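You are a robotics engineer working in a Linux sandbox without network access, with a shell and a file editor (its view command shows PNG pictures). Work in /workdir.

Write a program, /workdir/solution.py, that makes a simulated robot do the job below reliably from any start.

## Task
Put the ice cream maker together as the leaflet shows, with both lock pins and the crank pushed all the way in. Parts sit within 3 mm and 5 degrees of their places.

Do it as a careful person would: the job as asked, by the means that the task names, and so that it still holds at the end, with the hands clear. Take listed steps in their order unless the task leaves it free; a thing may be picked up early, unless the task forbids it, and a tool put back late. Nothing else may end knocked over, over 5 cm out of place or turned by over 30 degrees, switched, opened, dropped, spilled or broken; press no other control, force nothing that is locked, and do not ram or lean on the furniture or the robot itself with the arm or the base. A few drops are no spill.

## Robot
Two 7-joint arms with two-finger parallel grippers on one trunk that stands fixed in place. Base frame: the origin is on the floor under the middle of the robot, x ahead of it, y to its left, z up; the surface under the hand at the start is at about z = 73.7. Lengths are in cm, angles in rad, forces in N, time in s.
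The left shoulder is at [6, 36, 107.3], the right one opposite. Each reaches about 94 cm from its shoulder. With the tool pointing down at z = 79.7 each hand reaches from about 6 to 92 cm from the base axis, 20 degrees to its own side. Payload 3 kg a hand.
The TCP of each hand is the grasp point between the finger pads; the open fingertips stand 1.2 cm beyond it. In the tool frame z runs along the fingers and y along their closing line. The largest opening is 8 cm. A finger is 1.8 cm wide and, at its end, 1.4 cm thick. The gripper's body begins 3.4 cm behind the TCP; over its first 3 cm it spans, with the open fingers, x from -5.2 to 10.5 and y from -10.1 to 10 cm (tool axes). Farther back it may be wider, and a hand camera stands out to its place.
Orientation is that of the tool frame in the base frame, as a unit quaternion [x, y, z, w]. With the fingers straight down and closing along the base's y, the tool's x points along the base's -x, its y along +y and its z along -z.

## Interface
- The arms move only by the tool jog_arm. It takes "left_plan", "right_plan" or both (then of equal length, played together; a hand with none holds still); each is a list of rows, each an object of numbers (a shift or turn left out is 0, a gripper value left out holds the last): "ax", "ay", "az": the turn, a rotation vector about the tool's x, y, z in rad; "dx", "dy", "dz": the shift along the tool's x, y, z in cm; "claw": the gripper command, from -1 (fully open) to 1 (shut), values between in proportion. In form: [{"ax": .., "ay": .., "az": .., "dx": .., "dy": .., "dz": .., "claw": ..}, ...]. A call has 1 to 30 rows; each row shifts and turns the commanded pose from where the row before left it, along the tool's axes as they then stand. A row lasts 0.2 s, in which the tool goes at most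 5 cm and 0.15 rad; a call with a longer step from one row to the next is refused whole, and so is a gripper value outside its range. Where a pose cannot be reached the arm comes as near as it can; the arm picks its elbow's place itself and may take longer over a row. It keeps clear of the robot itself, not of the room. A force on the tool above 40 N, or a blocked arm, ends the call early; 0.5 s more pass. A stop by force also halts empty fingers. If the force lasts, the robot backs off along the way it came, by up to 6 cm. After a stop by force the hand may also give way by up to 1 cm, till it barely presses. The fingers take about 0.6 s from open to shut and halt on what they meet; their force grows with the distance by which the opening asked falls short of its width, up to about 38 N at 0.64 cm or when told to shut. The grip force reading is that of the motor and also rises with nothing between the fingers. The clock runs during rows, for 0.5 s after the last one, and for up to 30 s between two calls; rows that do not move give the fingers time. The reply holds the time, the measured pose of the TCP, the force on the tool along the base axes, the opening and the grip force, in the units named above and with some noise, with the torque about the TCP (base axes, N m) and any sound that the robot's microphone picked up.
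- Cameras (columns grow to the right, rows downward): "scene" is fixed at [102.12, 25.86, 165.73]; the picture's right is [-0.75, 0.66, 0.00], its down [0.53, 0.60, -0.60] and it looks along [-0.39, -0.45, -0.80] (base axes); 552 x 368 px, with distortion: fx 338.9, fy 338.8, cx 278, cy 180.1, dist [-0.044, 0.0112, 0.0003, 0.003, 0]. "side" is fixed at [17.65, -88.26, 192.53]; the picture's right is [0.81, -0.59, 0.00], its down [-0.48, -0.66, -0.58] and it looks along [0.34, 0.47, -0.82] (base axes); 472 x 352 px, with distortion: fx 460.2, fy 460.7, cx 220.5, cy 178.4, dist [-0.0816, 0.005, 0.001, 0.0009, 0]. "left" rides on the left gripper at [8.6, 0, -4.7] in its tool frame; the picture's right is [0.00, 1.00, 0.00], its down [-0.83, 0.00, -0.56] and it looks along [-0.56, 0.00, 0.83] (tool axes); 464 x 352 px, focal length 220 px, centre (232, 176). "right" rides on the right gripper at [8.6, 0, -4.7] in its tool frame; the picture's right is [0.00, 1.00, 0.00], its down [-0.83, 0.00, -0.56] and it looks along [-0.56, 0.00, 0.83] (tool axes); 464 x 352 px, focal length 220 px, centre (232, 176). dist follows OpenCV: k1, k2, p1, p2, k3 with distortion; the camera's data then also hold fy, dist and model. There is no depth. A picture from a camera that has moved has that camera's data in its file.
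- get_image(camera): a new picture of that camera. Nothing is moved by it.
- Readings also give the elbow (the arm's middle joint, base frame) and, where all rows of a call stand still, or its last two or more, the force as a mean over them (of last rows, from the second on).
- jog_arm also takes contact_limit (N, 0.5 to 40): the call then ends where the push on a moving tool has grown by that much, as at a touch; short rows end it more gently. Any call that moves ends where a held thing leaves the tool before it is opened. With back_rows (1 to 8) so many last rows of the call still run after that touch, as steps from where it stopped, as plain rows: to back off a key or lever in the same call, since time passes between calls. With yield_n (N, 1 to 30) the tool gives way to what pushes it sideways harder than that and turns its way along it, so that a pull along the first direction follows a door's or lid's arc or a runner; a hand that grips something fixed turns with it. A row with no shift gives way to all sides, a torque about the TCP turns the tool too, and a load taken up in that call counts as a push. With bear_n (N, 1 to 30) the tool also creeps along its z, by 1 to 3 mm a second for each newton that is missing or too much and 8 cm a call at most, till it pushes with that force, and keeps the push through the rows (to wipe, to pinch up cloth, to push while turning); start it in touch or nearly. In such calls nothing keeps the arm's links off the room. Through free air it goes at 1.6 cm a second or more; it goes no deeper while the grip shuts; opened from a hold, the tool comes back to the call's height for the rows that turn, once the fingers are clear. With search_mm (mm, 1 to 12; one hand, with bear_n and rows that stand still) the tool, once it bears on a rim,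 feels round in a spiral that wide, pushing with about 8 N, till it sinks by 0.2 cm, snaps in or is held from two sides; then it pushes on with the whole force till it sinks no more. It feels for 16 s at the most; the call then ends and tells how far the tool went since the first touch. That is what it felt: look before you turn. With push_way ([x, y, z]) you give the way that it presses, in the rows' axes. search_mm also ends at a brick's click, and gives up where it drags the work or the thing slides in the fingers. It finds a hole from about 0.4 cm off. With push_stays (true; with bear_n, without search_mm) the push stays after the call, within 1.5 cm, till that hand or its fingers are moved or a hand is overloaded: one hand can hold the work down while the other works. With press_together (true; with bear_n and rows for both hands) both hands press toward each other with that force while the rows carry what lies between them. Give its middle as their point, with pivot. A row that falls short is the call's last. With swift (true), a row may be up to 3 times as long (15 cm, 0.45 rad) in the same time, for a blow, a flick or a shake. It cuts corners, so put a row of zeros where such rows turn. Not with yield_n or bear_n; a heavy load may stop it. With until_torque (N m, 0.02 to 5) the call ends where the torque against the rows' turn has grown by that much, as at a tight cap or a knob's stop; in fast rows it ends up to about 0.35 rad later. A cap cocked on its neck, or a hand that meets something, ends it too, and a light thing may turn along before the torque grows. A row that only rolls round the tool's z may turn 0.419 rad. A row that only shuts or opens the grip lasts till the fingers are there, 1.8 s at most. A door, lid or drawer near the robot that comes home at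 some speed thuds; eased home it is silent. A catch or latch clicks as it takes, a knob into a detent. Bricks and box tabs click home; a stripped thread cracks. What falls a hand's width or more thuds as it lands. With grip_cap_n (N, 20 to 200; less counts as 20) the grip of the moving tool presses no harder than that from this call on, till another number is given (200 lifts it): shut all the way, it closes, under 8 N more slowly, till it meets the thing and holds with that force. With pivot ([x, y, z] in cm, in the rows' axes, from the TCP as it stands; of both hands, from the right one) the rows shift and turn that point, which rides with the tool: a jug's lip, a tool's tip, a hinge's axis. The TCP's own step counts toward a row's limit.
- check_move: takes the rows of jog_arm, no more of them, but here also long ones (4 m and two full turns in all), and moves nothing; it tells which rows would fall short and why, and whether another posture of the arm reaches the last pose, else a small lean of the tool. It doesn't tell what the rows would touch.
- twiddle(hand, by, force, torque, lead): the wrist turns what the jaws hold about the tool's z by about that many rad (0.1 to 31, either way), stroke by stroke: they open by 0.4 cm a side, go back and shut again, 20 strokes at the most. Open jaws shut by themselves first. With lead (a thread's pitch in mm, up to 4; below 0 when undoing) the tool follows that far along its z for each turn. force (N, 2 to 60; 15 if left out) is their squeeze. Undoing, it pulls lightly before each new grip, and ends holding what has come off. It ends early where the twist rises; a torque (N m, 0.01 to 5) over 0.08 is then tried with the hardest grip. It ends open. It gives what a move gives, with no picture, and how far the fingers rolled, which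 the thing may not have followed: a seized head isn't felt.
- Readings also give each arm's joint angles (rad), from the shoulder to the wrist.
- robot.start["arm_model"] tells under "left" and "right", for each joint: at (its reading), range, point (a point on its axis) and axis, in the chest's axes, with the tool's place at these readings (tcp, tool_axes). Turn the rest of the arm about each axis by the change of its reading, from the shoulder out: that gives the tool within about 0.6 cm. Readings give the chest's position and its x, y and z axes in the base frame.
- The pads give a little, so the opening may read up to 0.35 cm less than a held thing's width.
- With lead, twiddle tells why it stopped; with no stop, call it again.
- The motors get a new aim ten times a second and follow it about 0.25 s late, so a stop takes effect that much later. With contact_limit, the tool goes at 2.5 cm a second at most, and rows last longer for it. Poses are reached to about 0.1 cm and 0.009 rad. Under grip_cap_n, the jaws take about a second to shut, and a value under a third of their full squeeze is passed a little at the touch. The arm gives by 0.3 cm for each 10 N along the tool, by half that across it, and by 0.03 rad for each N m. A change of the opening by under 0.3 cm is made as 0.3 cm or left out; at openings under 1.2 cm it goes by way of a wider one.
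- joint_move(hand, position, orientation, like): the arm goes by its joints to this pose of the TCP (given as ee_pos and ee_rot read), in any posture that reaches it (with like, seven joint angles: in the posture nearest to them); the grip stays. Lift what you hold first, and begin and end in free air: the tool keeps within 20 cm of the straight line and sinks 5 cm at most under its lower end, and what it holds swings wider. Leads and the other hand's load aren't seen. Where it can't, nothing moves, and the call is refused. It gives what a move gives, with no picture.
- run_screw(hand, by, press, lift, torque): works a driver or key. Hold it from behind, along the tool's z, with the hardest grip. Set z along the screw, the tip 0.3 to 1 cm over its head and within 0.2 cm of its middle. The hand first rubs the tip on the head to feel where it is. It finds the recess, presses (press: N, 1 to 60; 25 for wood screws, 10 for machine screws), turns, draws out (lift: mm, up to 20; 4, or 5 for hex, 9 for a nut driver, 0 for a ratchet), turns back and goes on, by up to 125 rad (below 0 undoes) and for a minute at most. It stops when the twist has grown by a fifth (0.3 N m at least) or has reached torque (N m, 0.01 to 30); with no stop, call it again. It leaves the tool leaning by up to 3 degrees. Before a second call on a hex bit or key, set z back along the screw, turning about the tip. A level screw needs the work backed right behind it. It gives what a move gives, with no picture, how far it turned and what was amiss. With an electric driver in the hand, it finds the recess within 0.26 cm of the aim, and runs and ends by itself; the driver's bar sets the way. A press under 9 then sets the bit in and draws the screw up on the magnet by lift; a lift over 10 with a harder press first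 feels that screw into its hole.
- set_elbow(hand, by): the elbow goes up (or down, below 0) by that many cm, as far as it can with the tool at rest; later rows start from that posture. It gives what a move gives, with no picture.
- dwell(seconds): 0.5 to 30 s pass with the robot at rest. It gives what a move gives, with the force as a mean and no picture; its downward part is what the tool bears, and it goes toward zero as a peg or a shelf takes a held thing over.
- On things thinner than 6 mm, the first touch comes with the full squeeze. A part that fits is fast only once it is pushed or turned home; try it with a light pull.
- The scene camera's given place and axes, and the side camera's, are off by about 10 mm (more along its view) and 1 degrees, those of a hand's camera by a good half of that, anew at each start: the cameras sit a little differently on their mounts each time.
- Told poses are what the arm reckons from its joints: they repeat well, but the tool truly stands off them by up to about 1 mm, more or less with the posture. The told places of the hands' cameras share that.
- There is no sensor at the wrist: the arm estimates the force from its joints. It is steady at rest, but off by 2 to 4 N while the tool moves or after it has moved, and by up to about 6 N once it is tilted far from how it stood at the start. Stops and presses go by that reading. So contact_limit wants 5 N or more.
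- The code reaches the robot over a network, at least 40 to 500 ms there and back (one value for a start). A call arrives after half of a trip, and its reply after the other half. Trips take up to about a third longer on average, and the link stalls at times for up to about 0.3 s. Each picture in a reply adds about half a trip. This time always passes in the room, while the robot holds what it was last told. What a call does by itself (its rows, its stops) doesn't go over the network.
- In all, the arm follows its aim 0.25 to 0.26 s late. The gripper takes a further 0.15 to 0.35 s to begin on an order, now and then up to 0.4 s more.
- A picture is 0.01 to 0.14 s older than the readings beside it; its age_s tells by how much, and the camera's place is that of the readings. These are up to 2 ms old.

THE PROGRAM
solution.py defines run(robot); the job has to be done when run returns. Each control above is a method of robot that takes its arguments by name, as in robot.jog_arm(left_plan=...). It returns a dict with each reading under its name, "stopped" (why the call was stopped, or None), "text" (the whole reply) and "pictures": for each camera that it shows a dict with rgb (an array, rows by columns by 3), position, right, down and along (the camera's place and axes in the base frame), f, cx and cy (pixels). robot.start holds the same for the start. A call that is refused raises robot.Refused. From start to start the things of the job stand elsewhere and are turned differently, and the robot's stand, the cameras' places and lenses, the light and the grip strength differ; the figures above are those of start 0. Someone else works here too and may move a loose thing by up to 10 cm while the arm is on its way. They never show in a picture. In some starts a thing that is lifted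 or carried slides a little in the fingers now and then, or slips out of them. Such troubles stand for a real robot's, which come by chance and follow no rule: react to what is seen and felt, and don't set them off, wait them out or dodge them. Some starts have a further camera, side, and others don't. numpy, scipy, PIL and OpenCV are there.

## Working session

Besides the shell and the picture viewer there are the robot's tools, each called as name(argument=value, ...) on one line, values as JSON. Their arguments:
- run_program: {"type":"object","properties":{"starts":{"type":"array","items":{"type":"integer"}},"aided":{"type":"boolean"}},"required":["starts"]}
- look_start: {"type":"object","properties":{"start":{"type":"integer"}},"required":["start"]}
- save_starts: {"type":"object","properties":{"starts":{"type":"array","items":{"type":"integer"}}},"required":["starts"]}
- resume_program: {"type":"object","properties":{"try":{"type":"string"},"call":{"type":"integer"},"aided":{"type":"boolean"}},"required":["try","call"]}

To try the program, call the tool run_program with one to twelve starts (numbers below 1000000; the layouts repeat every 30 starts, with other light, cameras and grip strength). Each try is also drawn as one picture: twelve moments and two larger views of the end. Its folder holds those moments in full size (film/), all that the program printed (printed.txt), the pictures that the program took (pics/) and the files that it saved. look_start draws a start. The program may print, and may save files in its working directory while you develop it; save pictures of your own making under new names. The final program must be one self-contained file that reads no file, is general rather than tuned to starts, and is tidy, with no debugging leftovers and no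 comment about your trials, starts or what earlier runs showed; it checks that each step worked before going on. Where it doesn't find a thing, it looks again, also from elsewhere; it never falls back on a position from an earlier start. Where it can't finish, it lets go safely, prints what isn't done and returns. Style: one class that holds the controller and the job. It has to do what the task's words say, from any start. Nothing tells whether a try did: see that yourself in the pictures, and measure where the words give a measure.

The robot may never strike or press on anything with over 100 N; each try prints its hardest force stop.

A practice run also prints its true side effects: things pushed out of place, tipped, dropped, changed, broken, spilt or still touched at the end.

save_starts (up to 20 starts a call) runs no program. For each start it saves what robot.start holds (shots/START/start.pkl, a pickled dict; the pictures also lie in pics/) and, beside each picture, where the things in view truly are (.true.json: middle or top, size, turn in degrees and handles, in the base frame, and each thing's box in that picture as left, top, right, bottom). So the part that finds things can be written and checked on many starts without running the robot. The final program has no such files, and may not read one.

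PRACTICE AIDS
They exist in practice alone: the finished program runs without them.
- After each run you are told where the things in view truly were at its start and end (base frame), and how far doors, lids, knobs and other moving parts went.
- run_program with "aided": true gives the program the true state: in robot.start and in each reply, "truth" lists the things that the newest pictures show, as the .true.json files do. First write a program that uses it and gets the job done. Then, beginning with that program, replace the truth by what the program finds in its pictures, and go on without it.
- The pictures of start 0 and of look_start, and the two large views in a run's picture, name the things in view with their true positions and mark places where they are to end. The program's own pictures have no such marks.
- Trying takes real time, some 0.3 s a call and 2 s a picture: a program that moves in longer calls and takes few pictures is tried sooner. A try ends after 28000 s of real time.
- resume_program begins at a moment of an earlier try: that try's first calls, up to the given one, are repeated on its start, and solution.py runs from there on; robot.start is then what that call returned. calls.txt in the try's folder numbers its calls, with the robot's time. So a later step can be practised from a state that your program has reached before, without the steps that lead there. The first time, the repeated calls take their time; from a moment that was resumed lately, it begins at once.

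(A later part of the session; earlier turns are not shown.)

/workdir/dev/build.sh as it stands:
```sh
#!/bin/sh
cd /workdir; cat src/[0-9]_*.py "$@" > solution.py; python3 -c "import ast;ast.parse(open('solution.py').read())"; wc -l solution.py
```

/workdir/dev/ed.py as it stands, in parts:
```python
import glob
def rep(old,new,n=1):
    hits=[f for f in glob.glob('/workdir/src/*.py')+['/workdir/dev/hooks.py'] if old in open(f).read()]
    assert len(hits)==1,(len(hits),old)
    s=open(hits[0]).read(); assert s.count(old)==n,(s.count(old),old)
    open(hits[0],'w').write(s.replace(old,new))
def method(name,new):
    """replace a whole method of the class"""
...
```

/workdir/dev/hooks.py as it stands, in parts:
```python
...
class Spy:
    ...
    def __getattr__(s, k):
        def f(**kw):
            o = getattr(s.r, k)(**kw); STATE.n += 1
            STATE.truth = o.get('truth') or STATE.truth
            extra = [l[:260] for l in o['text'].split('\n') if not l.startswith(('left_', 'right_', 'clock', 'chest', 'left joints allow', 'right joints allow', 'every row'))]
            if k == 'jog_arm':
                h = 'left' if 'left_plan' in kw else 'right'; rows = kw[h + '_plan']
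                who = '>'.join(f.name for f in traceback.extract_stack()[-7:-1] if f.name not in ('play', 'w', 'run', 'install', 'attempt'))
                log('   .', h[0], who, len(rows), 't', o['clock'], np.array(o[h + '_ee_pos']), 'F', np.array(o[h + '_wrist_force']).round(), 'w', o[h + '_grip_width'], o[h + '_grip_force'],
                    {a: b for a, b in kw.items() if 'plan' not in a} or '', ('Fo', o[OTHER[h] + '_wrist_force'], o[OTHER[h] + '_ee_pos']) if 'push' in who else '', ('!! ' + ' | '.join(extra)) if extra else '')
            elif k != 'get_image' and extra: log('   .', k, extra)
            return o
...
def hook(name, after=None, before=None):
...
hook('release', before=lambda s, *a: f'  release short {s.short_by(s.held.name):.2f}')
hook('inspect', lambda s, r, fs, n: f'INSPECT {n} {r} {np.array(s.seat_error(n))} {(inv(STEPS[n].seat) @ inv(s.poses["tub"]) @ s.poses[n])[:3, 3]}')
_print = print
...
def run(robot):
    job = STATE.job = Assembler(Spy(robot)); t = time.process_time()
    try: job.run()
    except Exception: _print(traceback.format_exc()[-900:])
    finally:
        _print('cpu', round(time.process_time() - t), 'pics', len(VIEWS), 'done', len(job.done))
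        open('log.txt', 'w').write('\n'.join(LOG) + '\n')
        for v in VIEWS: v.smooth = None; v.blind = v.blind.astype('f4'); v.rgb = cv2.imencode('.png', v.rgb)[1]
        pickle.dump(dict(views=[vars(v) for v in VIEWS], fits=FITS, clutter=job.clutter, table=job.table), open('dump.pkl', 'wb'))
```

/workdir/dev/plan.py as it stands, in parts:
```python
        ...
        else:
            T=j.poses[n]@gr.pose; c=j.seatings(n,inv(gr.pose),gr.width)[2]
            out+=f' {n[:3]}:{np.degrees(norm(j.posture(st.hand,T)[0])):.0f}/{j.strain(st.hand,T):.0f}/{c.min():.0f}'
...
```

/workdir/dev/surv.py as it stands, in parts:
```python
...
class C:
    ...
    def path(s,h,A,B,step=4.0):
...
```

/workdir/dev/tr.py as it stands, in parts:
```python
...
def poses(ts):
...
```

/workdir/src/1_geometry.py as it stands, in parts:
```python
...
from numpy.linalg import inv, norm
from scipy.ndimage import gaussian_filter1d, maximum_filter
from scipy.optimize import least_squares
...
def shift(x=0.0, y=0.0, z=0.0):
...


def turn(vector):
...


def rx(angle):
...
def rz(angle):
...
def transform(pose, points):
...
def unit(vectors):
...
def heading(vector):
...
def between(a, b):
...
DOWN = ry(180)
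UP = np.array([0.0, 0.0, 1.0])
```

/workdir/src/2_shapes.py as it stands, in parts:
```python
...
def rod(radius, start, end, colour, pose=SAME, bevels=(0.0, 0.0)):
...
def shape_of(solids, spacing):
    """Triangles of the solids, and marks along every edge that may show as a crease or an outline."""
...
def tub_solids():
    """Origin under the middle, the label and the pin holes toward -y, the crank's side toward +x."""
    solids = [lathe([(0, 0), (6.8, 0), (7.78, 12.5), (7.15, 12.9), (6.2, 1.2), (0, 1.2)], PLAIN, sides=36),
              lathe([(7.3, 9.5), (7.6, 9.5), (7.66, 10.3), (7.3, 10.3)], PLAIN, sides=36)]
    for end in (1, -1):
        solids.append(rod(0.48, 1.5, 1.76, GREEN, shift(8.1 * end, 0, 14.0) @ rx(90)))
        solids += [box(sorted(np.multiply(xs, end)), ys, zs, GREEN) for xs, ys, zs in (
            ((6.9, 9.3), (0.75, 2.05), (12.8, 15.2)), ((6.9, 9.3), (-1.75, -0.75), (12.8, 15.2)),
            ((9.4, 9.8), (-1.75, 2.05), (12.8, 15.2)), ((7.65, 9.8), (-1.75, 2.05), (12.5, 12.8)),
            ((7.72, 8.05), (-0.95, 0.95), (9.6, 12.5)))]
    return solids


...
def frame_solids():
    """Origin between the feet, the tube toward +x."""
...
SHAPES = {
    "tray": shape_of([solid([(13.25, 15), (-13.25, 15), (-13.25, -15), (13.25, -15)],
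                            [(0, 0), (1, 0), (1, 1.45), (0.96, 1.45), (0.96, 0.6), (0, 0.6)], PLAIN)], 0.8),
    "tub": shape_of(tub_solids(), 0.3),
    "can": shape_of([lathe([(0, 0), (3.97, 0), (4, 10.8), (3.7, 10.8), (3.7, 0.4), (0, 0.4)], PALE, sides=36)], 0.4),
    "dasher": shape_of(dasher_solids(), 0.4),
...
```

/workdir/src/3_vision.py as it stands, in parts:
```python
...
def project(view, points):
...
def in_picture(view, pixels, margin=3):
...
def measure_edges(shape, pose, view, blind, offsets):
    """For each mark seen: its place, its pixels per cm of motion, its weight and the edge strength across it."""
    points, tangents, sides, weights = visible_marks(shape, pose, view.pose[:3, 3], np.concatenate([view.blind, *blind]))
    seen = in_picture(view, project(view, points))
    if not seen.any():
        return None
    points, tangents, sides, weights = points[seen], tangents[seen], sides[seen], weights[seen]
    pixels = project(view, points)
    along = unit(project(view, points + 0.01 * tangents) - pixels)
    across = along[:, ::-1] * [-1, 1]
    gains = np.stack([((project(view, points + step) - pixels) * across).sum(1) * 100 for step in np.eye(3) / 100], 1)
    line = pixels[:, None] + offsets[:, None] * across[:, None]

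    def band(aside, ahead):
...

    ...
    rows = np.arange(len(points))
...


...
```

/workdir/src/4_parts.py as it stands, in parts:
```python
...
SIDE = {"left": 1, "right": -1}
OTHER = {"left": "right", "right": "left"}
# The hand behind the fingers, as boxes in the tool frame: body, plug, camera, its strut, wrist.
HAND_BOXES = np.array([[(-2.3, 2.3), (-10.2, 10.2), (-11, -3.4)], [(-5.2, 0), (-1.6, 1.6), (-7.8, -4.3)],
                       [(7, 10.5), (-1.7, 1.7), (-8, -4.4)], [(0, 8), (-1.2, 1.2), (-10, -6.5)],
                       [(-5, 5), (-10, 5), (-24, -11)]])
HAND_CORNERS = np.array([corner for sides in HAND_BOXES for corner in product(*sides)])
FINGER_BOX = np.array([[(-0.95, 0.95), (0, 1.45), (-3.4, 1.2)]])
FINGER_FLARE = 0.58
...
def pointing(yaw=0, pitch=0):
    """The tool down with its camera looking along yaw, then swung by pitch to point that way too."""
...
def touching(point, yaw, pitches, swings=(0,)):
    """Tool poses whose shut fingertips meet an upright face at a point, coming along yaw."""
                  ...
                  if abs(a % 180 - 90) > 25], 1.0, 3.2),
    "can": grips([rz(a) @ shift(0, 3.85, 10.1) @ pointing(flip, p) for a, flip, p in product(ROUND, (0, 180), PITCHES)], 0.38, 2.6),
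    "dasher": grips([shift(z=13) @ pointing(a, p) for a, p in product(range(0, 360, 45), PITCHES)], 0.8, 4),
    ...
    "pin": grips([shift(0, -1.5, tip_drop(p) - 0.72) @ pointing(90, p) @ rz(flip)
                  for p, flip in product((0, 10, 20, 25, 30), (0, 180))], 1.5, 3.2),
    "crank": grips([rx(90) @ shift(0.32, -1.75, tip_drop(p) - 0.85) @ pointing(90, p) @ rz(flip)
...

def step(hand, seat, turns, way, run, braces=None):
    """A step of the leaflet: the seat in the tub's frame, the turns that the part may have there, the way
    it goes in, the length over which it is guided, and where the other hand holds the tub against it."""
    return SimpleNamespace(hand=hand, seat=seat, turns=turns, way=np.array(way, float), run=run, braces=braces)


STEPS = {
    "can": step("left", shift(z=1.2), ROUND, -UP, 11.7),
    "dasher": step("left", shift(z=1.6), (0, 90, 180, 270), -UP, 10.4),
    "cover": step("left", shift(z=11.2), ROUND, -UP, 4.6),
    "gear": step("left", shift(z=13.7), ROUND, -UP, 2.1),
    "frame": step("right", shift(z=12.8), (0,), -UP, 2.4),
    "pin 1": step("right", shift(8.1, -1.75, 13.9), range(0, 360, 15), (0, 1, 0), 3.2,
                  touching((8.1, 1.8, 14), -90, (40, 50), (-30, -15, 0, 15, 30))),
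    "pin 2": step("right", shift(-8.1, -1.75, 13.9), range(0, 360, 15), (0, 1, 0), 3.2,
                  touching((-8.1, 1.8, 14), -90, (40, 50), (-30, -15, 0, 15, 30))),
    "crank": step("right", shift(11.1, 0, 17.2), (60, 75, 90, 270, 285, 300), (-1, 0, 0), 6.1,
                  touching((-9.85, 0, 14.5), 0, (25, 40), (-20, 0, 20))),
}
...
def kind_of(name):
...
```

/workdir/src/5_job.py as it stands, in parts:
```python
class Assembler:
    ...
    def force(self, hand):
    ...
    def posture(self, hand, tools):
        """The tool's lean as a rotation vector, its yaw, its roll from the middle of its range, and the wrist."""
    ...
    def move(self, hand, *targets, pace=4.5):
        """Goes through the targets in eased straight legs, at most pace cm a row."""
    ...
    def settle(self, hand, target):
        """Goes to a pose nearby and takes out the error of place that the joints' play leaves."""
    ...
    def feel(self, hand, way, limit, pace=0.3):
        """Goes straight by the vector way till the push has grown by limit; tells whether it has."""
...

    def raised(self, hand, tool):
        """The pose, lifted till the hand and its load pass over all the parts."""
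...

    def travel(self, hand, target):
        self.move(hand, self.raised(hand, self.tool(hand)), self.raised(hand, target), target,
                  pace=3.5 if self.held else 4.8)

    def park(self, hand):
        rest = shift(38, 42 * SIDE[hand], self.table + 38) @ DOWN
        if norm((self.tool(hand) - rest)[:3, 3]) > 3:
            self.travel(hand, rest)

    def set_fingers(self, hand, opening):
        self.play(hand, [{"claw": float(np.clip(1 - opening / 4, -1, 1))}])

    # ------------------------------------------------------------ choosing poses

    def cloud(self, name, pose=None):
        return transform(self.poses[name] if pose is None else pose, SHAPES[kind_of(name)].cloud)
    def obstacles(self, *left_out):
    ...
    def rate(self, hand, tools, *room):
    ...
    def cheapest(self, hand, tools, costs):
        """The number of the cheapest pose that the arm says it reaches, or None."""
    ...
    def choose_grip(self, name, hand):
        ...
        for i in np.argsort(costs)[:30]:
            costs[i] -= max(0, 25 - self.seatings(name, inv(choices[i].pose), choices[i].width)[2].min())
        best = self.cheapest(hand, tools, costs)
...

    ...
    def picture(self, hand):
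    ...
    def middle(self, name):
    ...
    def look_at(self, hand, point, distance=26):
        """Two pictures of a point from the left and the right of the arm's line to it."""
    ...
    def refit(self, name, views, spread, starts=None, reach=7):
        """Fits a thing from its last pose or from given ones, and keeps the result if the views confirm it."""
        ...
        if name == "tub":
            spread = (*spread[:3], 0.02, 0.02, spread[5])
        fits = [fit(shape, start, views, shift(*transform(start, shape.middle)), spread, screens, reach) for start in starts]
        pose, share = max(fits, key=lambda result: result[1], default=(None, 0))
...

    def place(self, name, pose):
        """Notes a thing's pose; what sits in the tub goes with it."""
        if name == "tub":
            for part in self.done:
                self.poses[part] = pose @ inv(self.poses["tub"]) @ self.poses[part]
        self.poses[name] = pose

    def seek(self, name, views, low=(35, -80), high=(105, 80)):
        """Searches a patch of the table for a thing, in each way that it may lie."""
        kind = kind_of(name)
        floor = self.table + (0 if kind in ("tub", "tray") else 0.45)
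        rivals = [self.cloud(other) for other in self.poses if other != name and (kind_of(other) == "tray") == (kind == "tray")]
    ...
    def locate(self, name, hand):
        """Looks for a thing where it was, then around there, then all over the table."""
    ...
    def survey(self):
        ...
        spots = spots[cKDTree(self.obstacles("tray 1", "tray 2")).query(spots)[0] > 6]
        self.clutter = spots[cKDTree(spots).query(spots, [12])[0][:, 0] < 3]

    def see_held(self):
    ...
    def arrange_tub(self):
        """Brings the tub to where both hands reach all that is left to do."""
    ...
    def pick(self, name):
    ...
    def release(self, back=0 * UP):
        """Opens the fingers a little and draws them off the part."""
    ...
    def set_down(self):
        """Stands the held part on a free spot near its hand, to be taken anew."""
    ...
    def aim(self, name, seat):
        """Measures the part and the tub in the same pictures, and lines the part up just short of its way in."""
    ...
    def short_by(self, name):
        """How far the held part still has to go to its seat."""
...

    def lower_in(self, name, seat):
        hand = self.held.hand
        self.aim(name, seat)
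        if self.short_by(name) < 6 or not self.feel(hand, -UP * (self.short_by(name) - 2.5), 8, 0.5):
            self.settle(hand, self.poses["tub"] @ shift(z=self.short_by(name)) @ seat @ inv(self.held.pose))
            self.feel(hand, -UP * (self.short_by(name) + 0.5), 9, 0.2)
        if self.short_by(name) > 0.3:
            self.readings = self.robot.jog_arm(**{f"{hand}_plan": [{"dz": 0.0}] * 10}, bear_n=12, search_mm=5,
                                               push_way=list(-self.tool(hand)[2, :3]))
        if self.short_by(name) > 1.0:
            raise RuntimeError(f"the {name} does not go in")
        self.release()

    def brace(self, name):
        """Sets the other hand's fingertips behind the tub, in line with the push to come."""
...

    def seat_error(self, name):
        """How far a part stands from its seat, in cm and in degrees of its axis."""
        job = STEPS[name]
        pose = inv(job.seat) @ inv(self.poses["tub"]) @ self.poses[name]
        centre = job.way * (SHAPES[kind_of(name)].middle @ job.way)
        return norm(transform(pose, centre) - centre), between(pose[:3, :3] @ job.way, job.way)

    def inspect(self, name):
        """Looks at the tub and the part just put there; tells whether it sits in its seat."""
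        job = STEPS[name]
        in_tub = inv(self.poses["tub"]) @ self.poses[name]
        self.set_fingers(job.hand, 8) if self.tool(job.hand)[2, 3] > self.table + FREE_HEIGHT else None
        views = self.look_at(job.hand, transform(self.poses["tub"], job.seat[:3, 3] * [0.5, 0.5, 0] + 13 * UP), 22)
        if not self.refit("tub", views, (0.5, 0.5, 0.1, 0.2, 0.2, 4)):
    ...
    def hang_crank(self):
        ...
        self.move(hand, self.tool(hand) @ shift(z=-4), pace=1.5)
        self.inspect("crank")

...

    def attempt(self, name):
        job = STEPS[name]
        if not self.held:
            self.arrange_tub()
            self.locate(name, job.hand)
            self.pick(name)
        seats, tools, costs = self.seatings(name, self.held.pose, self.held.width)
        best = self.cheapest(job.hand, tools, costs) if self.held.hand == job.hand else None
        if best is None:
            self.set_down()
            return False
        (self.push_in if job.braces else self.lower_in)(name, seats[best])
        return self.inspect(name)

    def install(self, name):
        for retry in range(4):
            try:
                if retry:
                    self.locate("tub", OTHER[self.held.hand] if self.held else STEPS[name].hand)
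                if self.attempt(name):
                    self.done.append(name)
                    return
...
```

View /workdir/tmp/a.png

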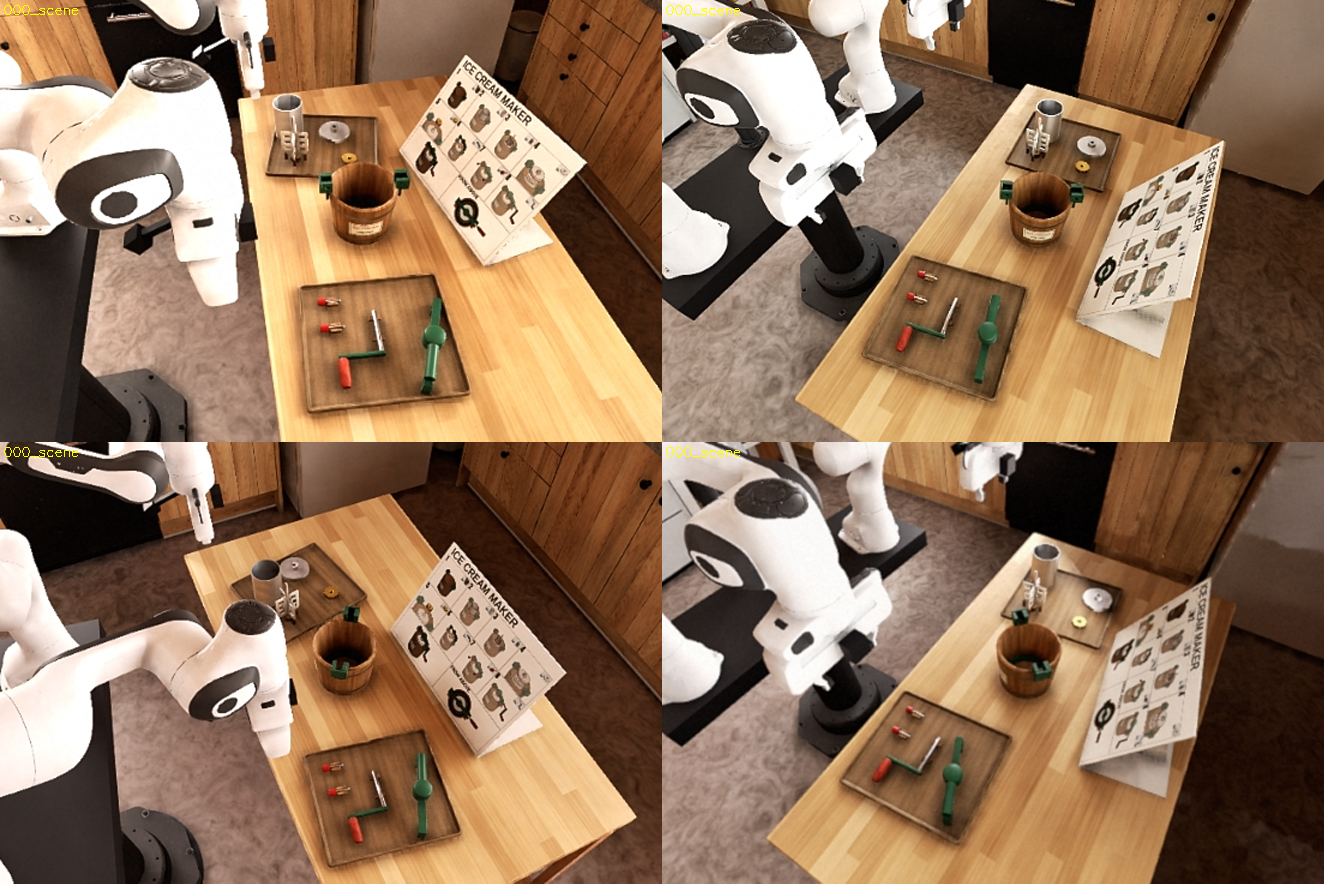

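```bash
cd /workdir && cat > /tmp/e.py <<'E'
import sys; sys.path.insert(0,'/workdir/dev')
from ed import *
rep('from scipy.ndimage import','from scipy.cluster.hierarchy import fclusterdata\nfrom scipy.ndimage import')
rep('''            ((6.9, 9.3), (0.75, 2.05), (12.8, 15.2)), ((6.9, 9.3), (-1.75, -0.75), (12.8, 15.2)),
            ((9.4, 9.8), (-1.75, 2.05), (12.8, 15.2)), ((7.65, 9.8), (-1.75, 2.05), (12.5, 12.8)),
''','''            ((6.92, 9.3), (0.77, 2.03), (12.8, 15.16)), ((6.92, 9.3), (-1.73, -0.77), (12.8, 15.16)),
            ((9.4, 9.78), (-1.73, 2.03), (12.8, 15.16)), ((7.65, 9.78), (-1.73, 2.03), (12.55, 12.8)),
''')
rep('rod(0.48, 1.5, 1.76,','rod(0.48, 1.5, 1.74,')
rep('''    "can": shape_of(''','''    "framed tub": shape_of(tub_solids() + [(rings + 12.8 * UP, colour) for rings, colour in frame_solids()], 0.35),
    "can": shape_of(''')
rep('''    seen = in_picture(view, project(view, points))
''','''    seen = in_picture(view, project(view, points)) & (weights > 0)
''')
rep('''FINGER_BOX =''','''HAND_CLOUD = np.array([point for sides in HAND_BOXES
                       for point in product(*(np.linspace(a, b, int((b - a) / 2) + 2) for a, b in sides))])
FINGER_BOX =''')
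rep('PITCHES)], 0.38, 2.6)','PITCHES)], 0.38, 2.0)')
rep('''touching((8.1, 1.8, 14), -90, (40, 50), (-30, -15, 0, 15, 30))''','''touching((8.1, 2.1, 14.4), -90, (35, 45, 55), (0, 8, 15))''')
rep('''touching((-8.1, 1.8, 14), -90, (40, 50), (-30, -15, 0, 15, 30))''','''touching((-8.1, 2.1, 14.4), -90, (35, 45, 55), (0, 15, 30))''')
rep('product((0, 10, 20, 25, 30), (0, 180))], 1.5, 3.2)','product((0, 10, 15, 20, 25, 30, 40), (0, 180))], 1.5, 3.2)')
method('travel','''
    def travel(self, hand, target):
        """Goes up, over and down to a pose; beside the other hand the tool does not turn."""
        way, end = [self.raised(hand, self.tool(hand))], self.raised(hand, target)
        leaving, nearing = (norm((pose - self.tool(OTHER[hand]))[:2, 3]) < 22 for pose in (way[0], end))
        if leaving:
            way.append(shift(y=22 * SIDE[hand]) @ way[0])
        if nearing:
            way.append(shift(*(way[-1] - end)[:2, 3]) @ end)
        self.move(hand, *way, end, target, pace=3.5 if self.held else 4.8)
''')
method('park','''
    def park(self, hand):
        """Takes a hand out of the other's way; a load stays over the table."""
        rest = shift(38, 42 * SIDE[hand], self.table + 38) @ DOWN
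        if self.held and self.held.hand == hand:
            reach = (self.middle(TRAY[hand]) - self.shoulders[hand])[:2] + [0, 5 * SIDE[hand]]
            spot = self.shoulders[hand][:2] + unit(reach) * min(norm(reach), 68)
            rest = self.raised(hand, shift(*spot) @ pointing(self.posture(hand, self.tool(hand))[1]))
        if norm((self.tool(hand) - rest)[:3, 3]) > 3:
            self.travel(hand, rest)
''')
rep('''# The hand behind''','''TRAY = {"left": "tray 1", "right": "tray 2"}
# The hand behind''')
method('seatings','''
    def brace_costs(self, name, tool):
        """What each way to back the tub costs while the hand that pushes stands at tool."""
        job = STEPS[name]
        others = np.concatenate([self.obstacles("tub", name), transform(tool, HAND_CLOUD)])
        return self.rate(OTHER[job.hand], self.poses["tub"] @ job.braces, 0, others, self.cloud("tub"))

    def seatings(self, name, hand, in_hand, width):
        """The poses that the part may take in the tub, the tool's pose for each, and its cost."""
        job, tub, others = STEPS[name], self.poses["tub"], self.obstacles(name)
        seats = [job.seat @ turn(job.way * np.radians(angle)) for angle in job.turns]
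        tools = tub @ seats @ inv(in_hand)
        costs = np.concatenate([self.rate(hand, [tool], width + 0.8, others, self.cloud(name, tub @ seat))
                                for seat, tool in zip(seats, tools)])
        if job.braces:
            costs += [self.brace_costs(name, tool).min() if cost < np.inf and hand == job.hand else np.inf
                      for tool, cost in zip(tools, costs)]
        return seats, tools, costs
''')
rep('self.seatings(name, inv(choices[i].pose)','self.seatings(name, hand, inv(choices[i].pose)')
method('screens','''
    def screens(self, *left_out):
        """The triangles of the parts that stand about and may hide others."""
        return [transform(pose, SHAPES[kind_of(name)].triangles) for name, pose in self.poses.items()
                if name not in (*left_out, *TRAY.values(), self.held and self.held.name)]
''')
rep('''            spread = (*spread[:3], 0.02, 0.02, spread[5])
''','''            spread = (*spread[:3], 0.002, 0.002, spread[5])
            if "frame" in self.done:
                shape, screens = SHAPES["framed tub"], self.screens("tub", "frame")
''')
method('place','''
    def place(self, name, pose):
        """Notes a thing's pose; what sits in the tub goes with it."""
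        if name == "tub":
            for part in self.riders():
                self.poses[part] = pose @ inv(self.poses["tub"]) @ self.poses[part]
        self.poses[name] = pose

    def riders(self):
        return [name for name in STEPS if name in self.poses and self.seat_error(name)[1] < 1.5]
''')
method('seat_error','''
    def seat_error(self, name):
        """How far a part stands short of its seat and beside it, and by what angle its axis is off."""
        job = STEPS[name]
        pose = inv(job.seat) @ inv(self.poses["tub"]) @ self.poses[name]
        centre = job.way * (SHAPES[kind_of(name)].middle @ job.way)
        gap = centre - transform(pose, centre)
        return gap @ job.way, norm(np.cross(gap, job.way)), between(pose[:3, :3] @ job.way, job.way)

    def is_seated(self, name):
        short, beside, angle = self.seat_error(name)
        return -0.6 < short < 0.35 and beside < 0.5 and angle < 5
''')
rep('''        self.clutter = spots[cKDTree(spots).query(spots, [12])[0][:, 0] < 3]
''','''        spots = spots[cKDTree(spots).query(spots, [12])[0][:, 0] < 3]
        if len(spots) > 1:
            groups = fclusterdata(spots, 7, "distance")
            self.clutter = spots[groups == np.bincount(groups).argmax()]
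''')
method('lower_in','''
    def lower_in(self, name, seat):
        hand = self.held.hand
        self.aim(name, seat)
        if self.short_by(name) < 6 or not self.feel(hand, -UP * (self.short_by(name) - 2.5), 8, 0.5):
            self.settle(hand, self.poses["tub"] @ shift(z=self.short_by(name)) @ seat @ inv(self.held.pose))
            if not self.feel(hand, -UP * (self.short_by(name) + 0.8), 9, 0.2):
                raise RuntimeError(f"the {name} meets no seat")
        if self.short_by(name) > 0.3:
            self.feel_round(hand, -UP, 12)
        if self.short_by(name) > 1.0:
            raise RuntimeError(f"the {name} does not go in")
        self.release()
''')
rep('''    def raised(self''','''    def feel_round(self, hand, way, force):
        """Bears along the direction way and circles till the held part finds its hole."""
        self.readings = self.robot.jog_arm(**{f"{hand}_plan": [{"dz": 0.0}] * 10}, bear_n=force, search_mm=5,
                                           push_way=(way @ self.tool(hand)[:3, :3]).tolist())

    def raised(self''')
method('brace','''
    def brace(self, name, pushing):
        """Sets the other hand's fingertips behind the tub, in line with a push by the tool at the pose pushing."""
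        job = STEPS[name]
        hand = OTHER[job.hand]
        self.park(job.hand)
        best = self.cheapest(hand, self.poses["tub"] @ job.braces, self.brace_costs(name, pushing))
        if best is None:
            raise RuntimeError("the other hand cannot get behind the tub")
        self.set_fingers(hand, 0)
        self.travel(hand, self.poses["tub"] @ shift(*job.way * 1.5 + 3 * UP) @ job.braces[best])
        if not self.refit("tub", [self.picture(hand)], (0.3, 0.3, 0.05, 0, 0, 2)):
            raise RuntimeError("the tub is no longer where it was")
        self.move(hand, self.poses["tub"] @ shift(*job.way) @ job.braces[best], pace=2)
        self.settle(hand, self.poses["tub"] @ job.braces[best])
''')
method('push_in','''
    def push_home(self, name, distance):
        """Pushes over the distance against the fit's drag, on till the stop is felt, and eases off again."""
        job = STEPS[name]
        way, before = self.poses["tub"][:3, :3] @ job.way, self.force(job.hand)
        if not self.feel(job.hand, way * distance, 24, 0.25):
            self.feel(job.hand, way * 3, 12, 0.12)
        back = np.clip(0.06 * (before - self.force(job.hand)) @ way, 0, 1.5)
        self.move(job.hand, shift(*-way * back) @ self.tool(job.hand), pace=0.4)

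    def unbrace(self, name):
        job = STEPS[name]
        hand = OTHER[job.hand]
        self.move(hand, shift(*self.poses["tub"][:3, :3] @ job.way * 1.5) @ self.tool(hand), pace=0.6)

    def push_in(self, name, seat):
        job, hand = STEPS[name], self.held.hand
        self.brace(name, self.poses["tub"] @ seat @ inv(self.held.pose))
        self.aim(name, seat)
        way = self.poses["tub"][:3, :3] @ job.way
        if self.feel(hand, way * 2, 16, 0.12):
            self.move(hand, shift(*-way * 2) @ self.tool(hand), pace=0.5)
            raise RuntimeError(f"the {name} missed its hole")
        self.push_home(name, self.short_by(name))
        self.unbrace(name)
        self.release(-way)

    def press_in(self, name):
        """Pushes a pin or the crank that sticks out, with the shut fingertips."""
        job, short = STEPS[name], self.seat_error(name)[0]
        tools = self.poses["tub"] @ job.seat @ job.presses
        best = self.cheapest(job.hand, tools, self.rate(job.hand, tools, 0, self.obstacles(name), self.cloud(name)))
        if best is None:
            raise RuntimeError(f"the hand cannot get at the {name}")
        self.brace(name, tools[best])
        self.set_fingers(job.hand, 0)
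        start = self.poses["tub"] @ shift(*-job.way * (short + 1)) @ job.seat @ job.presses[best]
        self.travel(job.hand, start)
        self.push_home(name, short + 1)
        self.move(job.hand, start, pace=0.6)
        self.unbrace(name)
''')
rep('def step(hand, seat, turns, way, run, braces=None):','def step(hand, seat, turns, way, run, braces=None, presses=None):')
rep('run=run, braces=braces)','run=run, braces=braces, presses=presses)')
rep('(35, 45, 55), (0, 8, 15))','(35, 45, 55), (0, 8, 15)), touching((0, -1.6, 0), 90, (35, 45))')
rep('(35, 45, 55), (0, 15, 30))','(35, 45, 55), (0, 15, 30)), touching((0, -1.6, 0), 90, (35, 45))')
rep('(25, 40), (-20, 0, 20))','(25, 40), (-20, 0, 20)), touching((0.64, 0, 0), 180, (30,), (-20, 0, 20))')
method('inspect','''
    def inspect(self, name, hand):
        """Looks at the tub and the part just put there; tells whether it sits in its seat."""
        job = STEPS[name]
        views = self.look_at(hand, transform(self.poses["tub"], job.seat[:3, 3] * [0.5, 0.5, 0] + 13 * UP), 22)
        if not self.refit("tub", views, (0.5, 0.5, 0.1, 0, 0, 4)):
            raise RuntimeError("the tub is no longer where it was")
        starts = [self.poses[name], self.poses["tub"] @ job.seat @ rz(heading((inv(self.poses["tub"]) @ self.poses[name])[:, 0]) * abs(job.way[2]))]
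        if name == "crank":
            starts += [starts[1] @ rx(angle) for angle in range(-96, 97, 6)]
        return self.refit(name, views, (0.3, 0.3, 0.3, 2, 2, 3), starts) and self.is_seated(name)
''')
rep('self.inspect("crank")','self.inspect("crank", hand)')
method('attempt','''
    def attempt(self, name):
        job = STEPS[name]
        if not self.held:
            self.arrange_tub()
            self.locate(name, job.hand)
            if job.braces and name in self.riders():
                self.press_in(name)
                return self.inspect(name, job.hand)
            if self.is_seated(name):
                return True
            self.pick(name)
        hand = self.held.hand
        seats, tools, costs = self.seatings(name, hand, self.held.pose, self.held.width)
        best = self.cheapest(hand, tools, costs)
        if best is None:
            self.set_down()
            return False
        (self.push_in if job.braces else self.lower_in)(name, seats[best])
        return self.inspect(name, hand)
''')
rep("hook('inspect', lambda s, r, fs, n:","hook('inspect', lambda s, r, fs, n, h:")
rep("""('Fo', o[OTHER[h] + '_wrist_force'], o[OTHER[h] + '_ee_pos']) if 'push' in who else ''""","""f"Fo {np.round(o[OTHER[h] + '_wrist_force'])} {o[OTHER[h] + '_ee_pos']}" if 'push' in who and 'aim' not in who and '>brace' not in who else ''""")
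rep("'every row'))]","'every row', 'stops so far'))]")
rep("traceback.format_exc()[-900:]","traceback.format_exc()[-450:]")
E
python3 /tmp/e.py && sh dev/build.sh dev/hooks.py; cd dev; sed -i 's/j.seatings(n,inv/j.seatings(n,st.hand,inv/' plan.py; export OMP_NUM_THREADS=1 OPENBLAS_NUM_THREADS=1; python3 plan.py $(seq 0 14) > /tmp/o1 & python3 plan.py $(seq 15 29) > /tmp/o2; wait; cat /tmp/o1 /tmp/o2
```

```text
1268 solution.py
0 [ 75.4 -29.1]->[ 60.4 -12.6] -30 max 2.1@8 | can:0/0/1 das:0/0/0 cov:40/12/4 gea:30/5/1 fra:0/0/1 pin:10/0/4 pin:10/0/3 cra:10/0/2 5s
1 [81.3 16.5]->[66.3 10.5] -50 max 3.7@5 | can:0/0/1 das:0/0/0 cov:0/0/1 gea:0/0/0 fra:30/7/1 pin:10/0/6 pin:15/0/3 cra:20/0/3 7s
2 [ 76.1 -14.1]->[ 62.6 -15.6] -20 max 3.1@0 | can:10/0/1 das:10/0/0 cov:30/6/2 gea:40/7/3 fra:0/0/1 pin:10/0/5 pin:10/0/3 cra:10/0/3 5s
3 [ 79.1 -10.1]->[67.1 -7.1] -30 max 6.6@8 | can:0/0/1 das:10/0/0 cov:30/2/2 gea:40/8/2 fra:0/0/1 pin:10/0/9 pin:10/0/3 cra:10/0/2 5s
4 [81.5 12.7]->[66.5 11.2] -50 max 4.8@5 | can:0/0/1 das:0/0/0 cov:10/1/1 gea:20/0/1 fra:20/2/1 pin:10/0/6 pin:15/0/3 cra:10/0/2 7s
5 [70.5 29.1]->[58.5 26.1] -70 max 9.9@5 | can:0/0/1 das:0/0/0 cov:0/0/1 gea:0/0/0 fra:30/3/1 pin:25/1/5 pin:25/1/7 cra:10/0/3 7s
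6 [76.8 13.8]->[63.3  7.8] -40 max 1.5@8 | can:0/0/1 das:0/0/0 cov:0/0/1 gea:10/0/1 fra:20/2/2 pin:10/0/4 pin:10/0/3 cra:10/0/2 8s
7 [79.8 14.1]->[63.3  8.1] -40 max 1.5@8 | can:0/0/1 das:0/0/0 cov:20/1/1 gea:10/1/1 fra:20/1/1 pin:10/0/4 pin:10/0/3 cra:10/0/2 8s
8 [76.9 20.2]->[61.9 15.7] -70 max 2.0@8 | can:0/0/1 das:0/0/0 cov:10/0/1 gea:0/0/0 fra:20/3/1 pin:25/1/5 pin:20/1/4 cra:10/0/2 7s
9 [78.   4.8]->[66.   3.3] -40 max 3.0@8 | can:0/0/1 das:0/0/0 cov:20/1/1 gea:20/1/1 fra:20/3/1 pin:10/0/5 pin:10/0/3 cra:10/0/2 6s
10 [79.3 14.1]->[62.8  5.1] -40 max 1.5@8 | can:0/0/1 das:0/0/0 cov:10/0/1 gea:10/0/1 fra:20/3/2 pin:10/0/3 pin:10/0/3 cra:10/0/2 7s
11 [77.6 18.4]->[62.6 12.4] -60 max 2.1@8 | can:0/0/1 das:0/0/0 cov:10/0/1 gea:0/0/0 fra:30/7/6 pin:10/0/4 pin:20/0/4 cra:10/0/2 7s
12 [78.7  9.9]->[63.7  9.9] -40 max 1.7@0 | can:0/0/1 das:0/0/0 cov:0/0/1 gea:10/0/1 fra:20/5/1 pin:10/0/4 pin:10/0/3 cra:10/0/2 7s
13 [79.6 -0.3]->[67.6  4.2] -40 max 4.5@8 | can:0/0/1 das:0/0/0 cov:10/0/1 gea:20/1/1 fra:20/2/1 pin:10/0/6 pin:10/0/3 cra:10/0/2 5s
14 [82.9  0.3]->[64.9  1.8] -40 max 2.5@8 | can:0/0/1 das:0/0/0 cov:20/1/1 gea:20/1/1 fra:0/0/0 pin:10/0/4 pin:10/0/3 cra:10/0/2 6s
15 [80.6  0.2]->[64.1  4.7] -40 max 1.7@8 | can:0/0/1 das:0/0/0 cov:10/0/1 gea:10/0/1 fra:20/3/1 pin:10/0/4 pin:10/0/3 cra:10/0/2 7s
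16 [77.  17.7]->[60.5 11.7] -40 max 1.4@8 | can:0/0/1 das:0/0/0 cov:0/0/1 gea:0/0/0 fra:20/1/1 pin:25/1/4 pin:10/0/3 cra:10/0/2 8s
17 [81.4  8. ]->[67.9  5. ] -40 max 4.6@8 | can:0/0/1 das:0/0/0 cov:10/0/1 gea:10/0/1 fra:40/10/inf pin:0/0/14 pin:10/0/3 cra:10/0/3 6s
18 [78.3 28.2]->[61.8 22.2] -70 max 8.2@5 | can:0/0/1 das:0/0/0 cov:10/0/1 gea:0/0/0 fra:30/2/1 pin:10/0/4 pin:20/0/6 cra:10/0/3 6s
19 [77.7 14.2]->[61.2 12.7] -60 max 1.8@8 | can:0/0/1 das:0/0/0 cov:0/0/1 gea:0/0/0 fra:20/1/1 pin 1:NONE pin:20/1/4 cra:10/0/2 8s
20 [83.5 16.2]->[67.  10.2] -50 max 4.6@8 | can:0/0/1 das:0/0/0 cov:0/0/1 gea:10/1/1 frame:NONE pin:10/0/7 pin:15/0/3 cra:20/1/3 7s
21 [78.8 -3.3]->[68.3 -4.8] -30 max 9.0@0 | can:0/0/1 das:10/0/0 cov:30/2/2 gea:40/5/2 fra:10/1/1 pin:10/0/9 pin:10/0/3 cra:10/0/2 5s
22 [ 78.1 -10.3]->[64.6 -7.3] -30 max 3.2@8 | can:0/0/1 das:0/0/0 cov:20/1/1 gea:40/6/2 fra:0/0/1 pin:10/0/5 pin:10/0/3 cra:10/0/2 5s
23 [75.8 15.5]->[60.8 11. ] -40 max 1.4@8 | can:0/0/1 das:0/0/0 cov:0/0/1 gea:0/0/0 fra:10/5/2 pin:15/0/3 pin:10/0/3 cra:10/0/2 8s
24 [81.3  7.4]->[66.3  5.9] -40 max 2.6@8 | can:0/0/1 das:0/0/0 cov:20/1/1 gea:20/1/1 fra:10/0/1 pin:10/0/5 pin:10/0/3 cra:10/0/2 6s
25 [ 73.5 -18.7]->[64.5 -9.7] -30 max 4.4@8 | can:0/0/1 das:10/0/0 cov:30/2/2 gea:40/7/2 fra:0/0/1 pin:10/0/6 pin:10/0/3 cra:10/0/2 5s
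26 [75.6 -9.5]->[63.6 -3.5] -30 max 2.1@0 | can:0/0/1 das:0/0/0 cov:20/1/1 gea:30/4/1 fra:0/0/1 pin:10/0/4 pin:10/0/3 cra:10/0/2 6s
27 [ 80.6 -10.3]->[64.1 -4.3] -30 max 2.2@0 | can:0/0/1 das:0/0/0 cov:30/6/1 gea:40/5/2 fra:0/0/1 pin:10/0/4 pin:10/0/3 cra:10/0/2 5s
28 [76.8  0.4]->[63.3  6.4] -40 max 1.5@8 | can:0/0/1 das:0/0/0 cov:0/0/1 gea:10/0/1 fra:30/3/2 pin:10/0/4 pin:10/0/3 cra:10/0/2 7s
29 [76.3  3.5]->[62.8  5. ] -40 max 1.5@8 | can:0/0/1 das:0/0/0 cov:0/0/1 gea:0/0/0 fra:0/0/0 pin:10/0/3 pin:10/0/3 cra:10/0/2 7s
```

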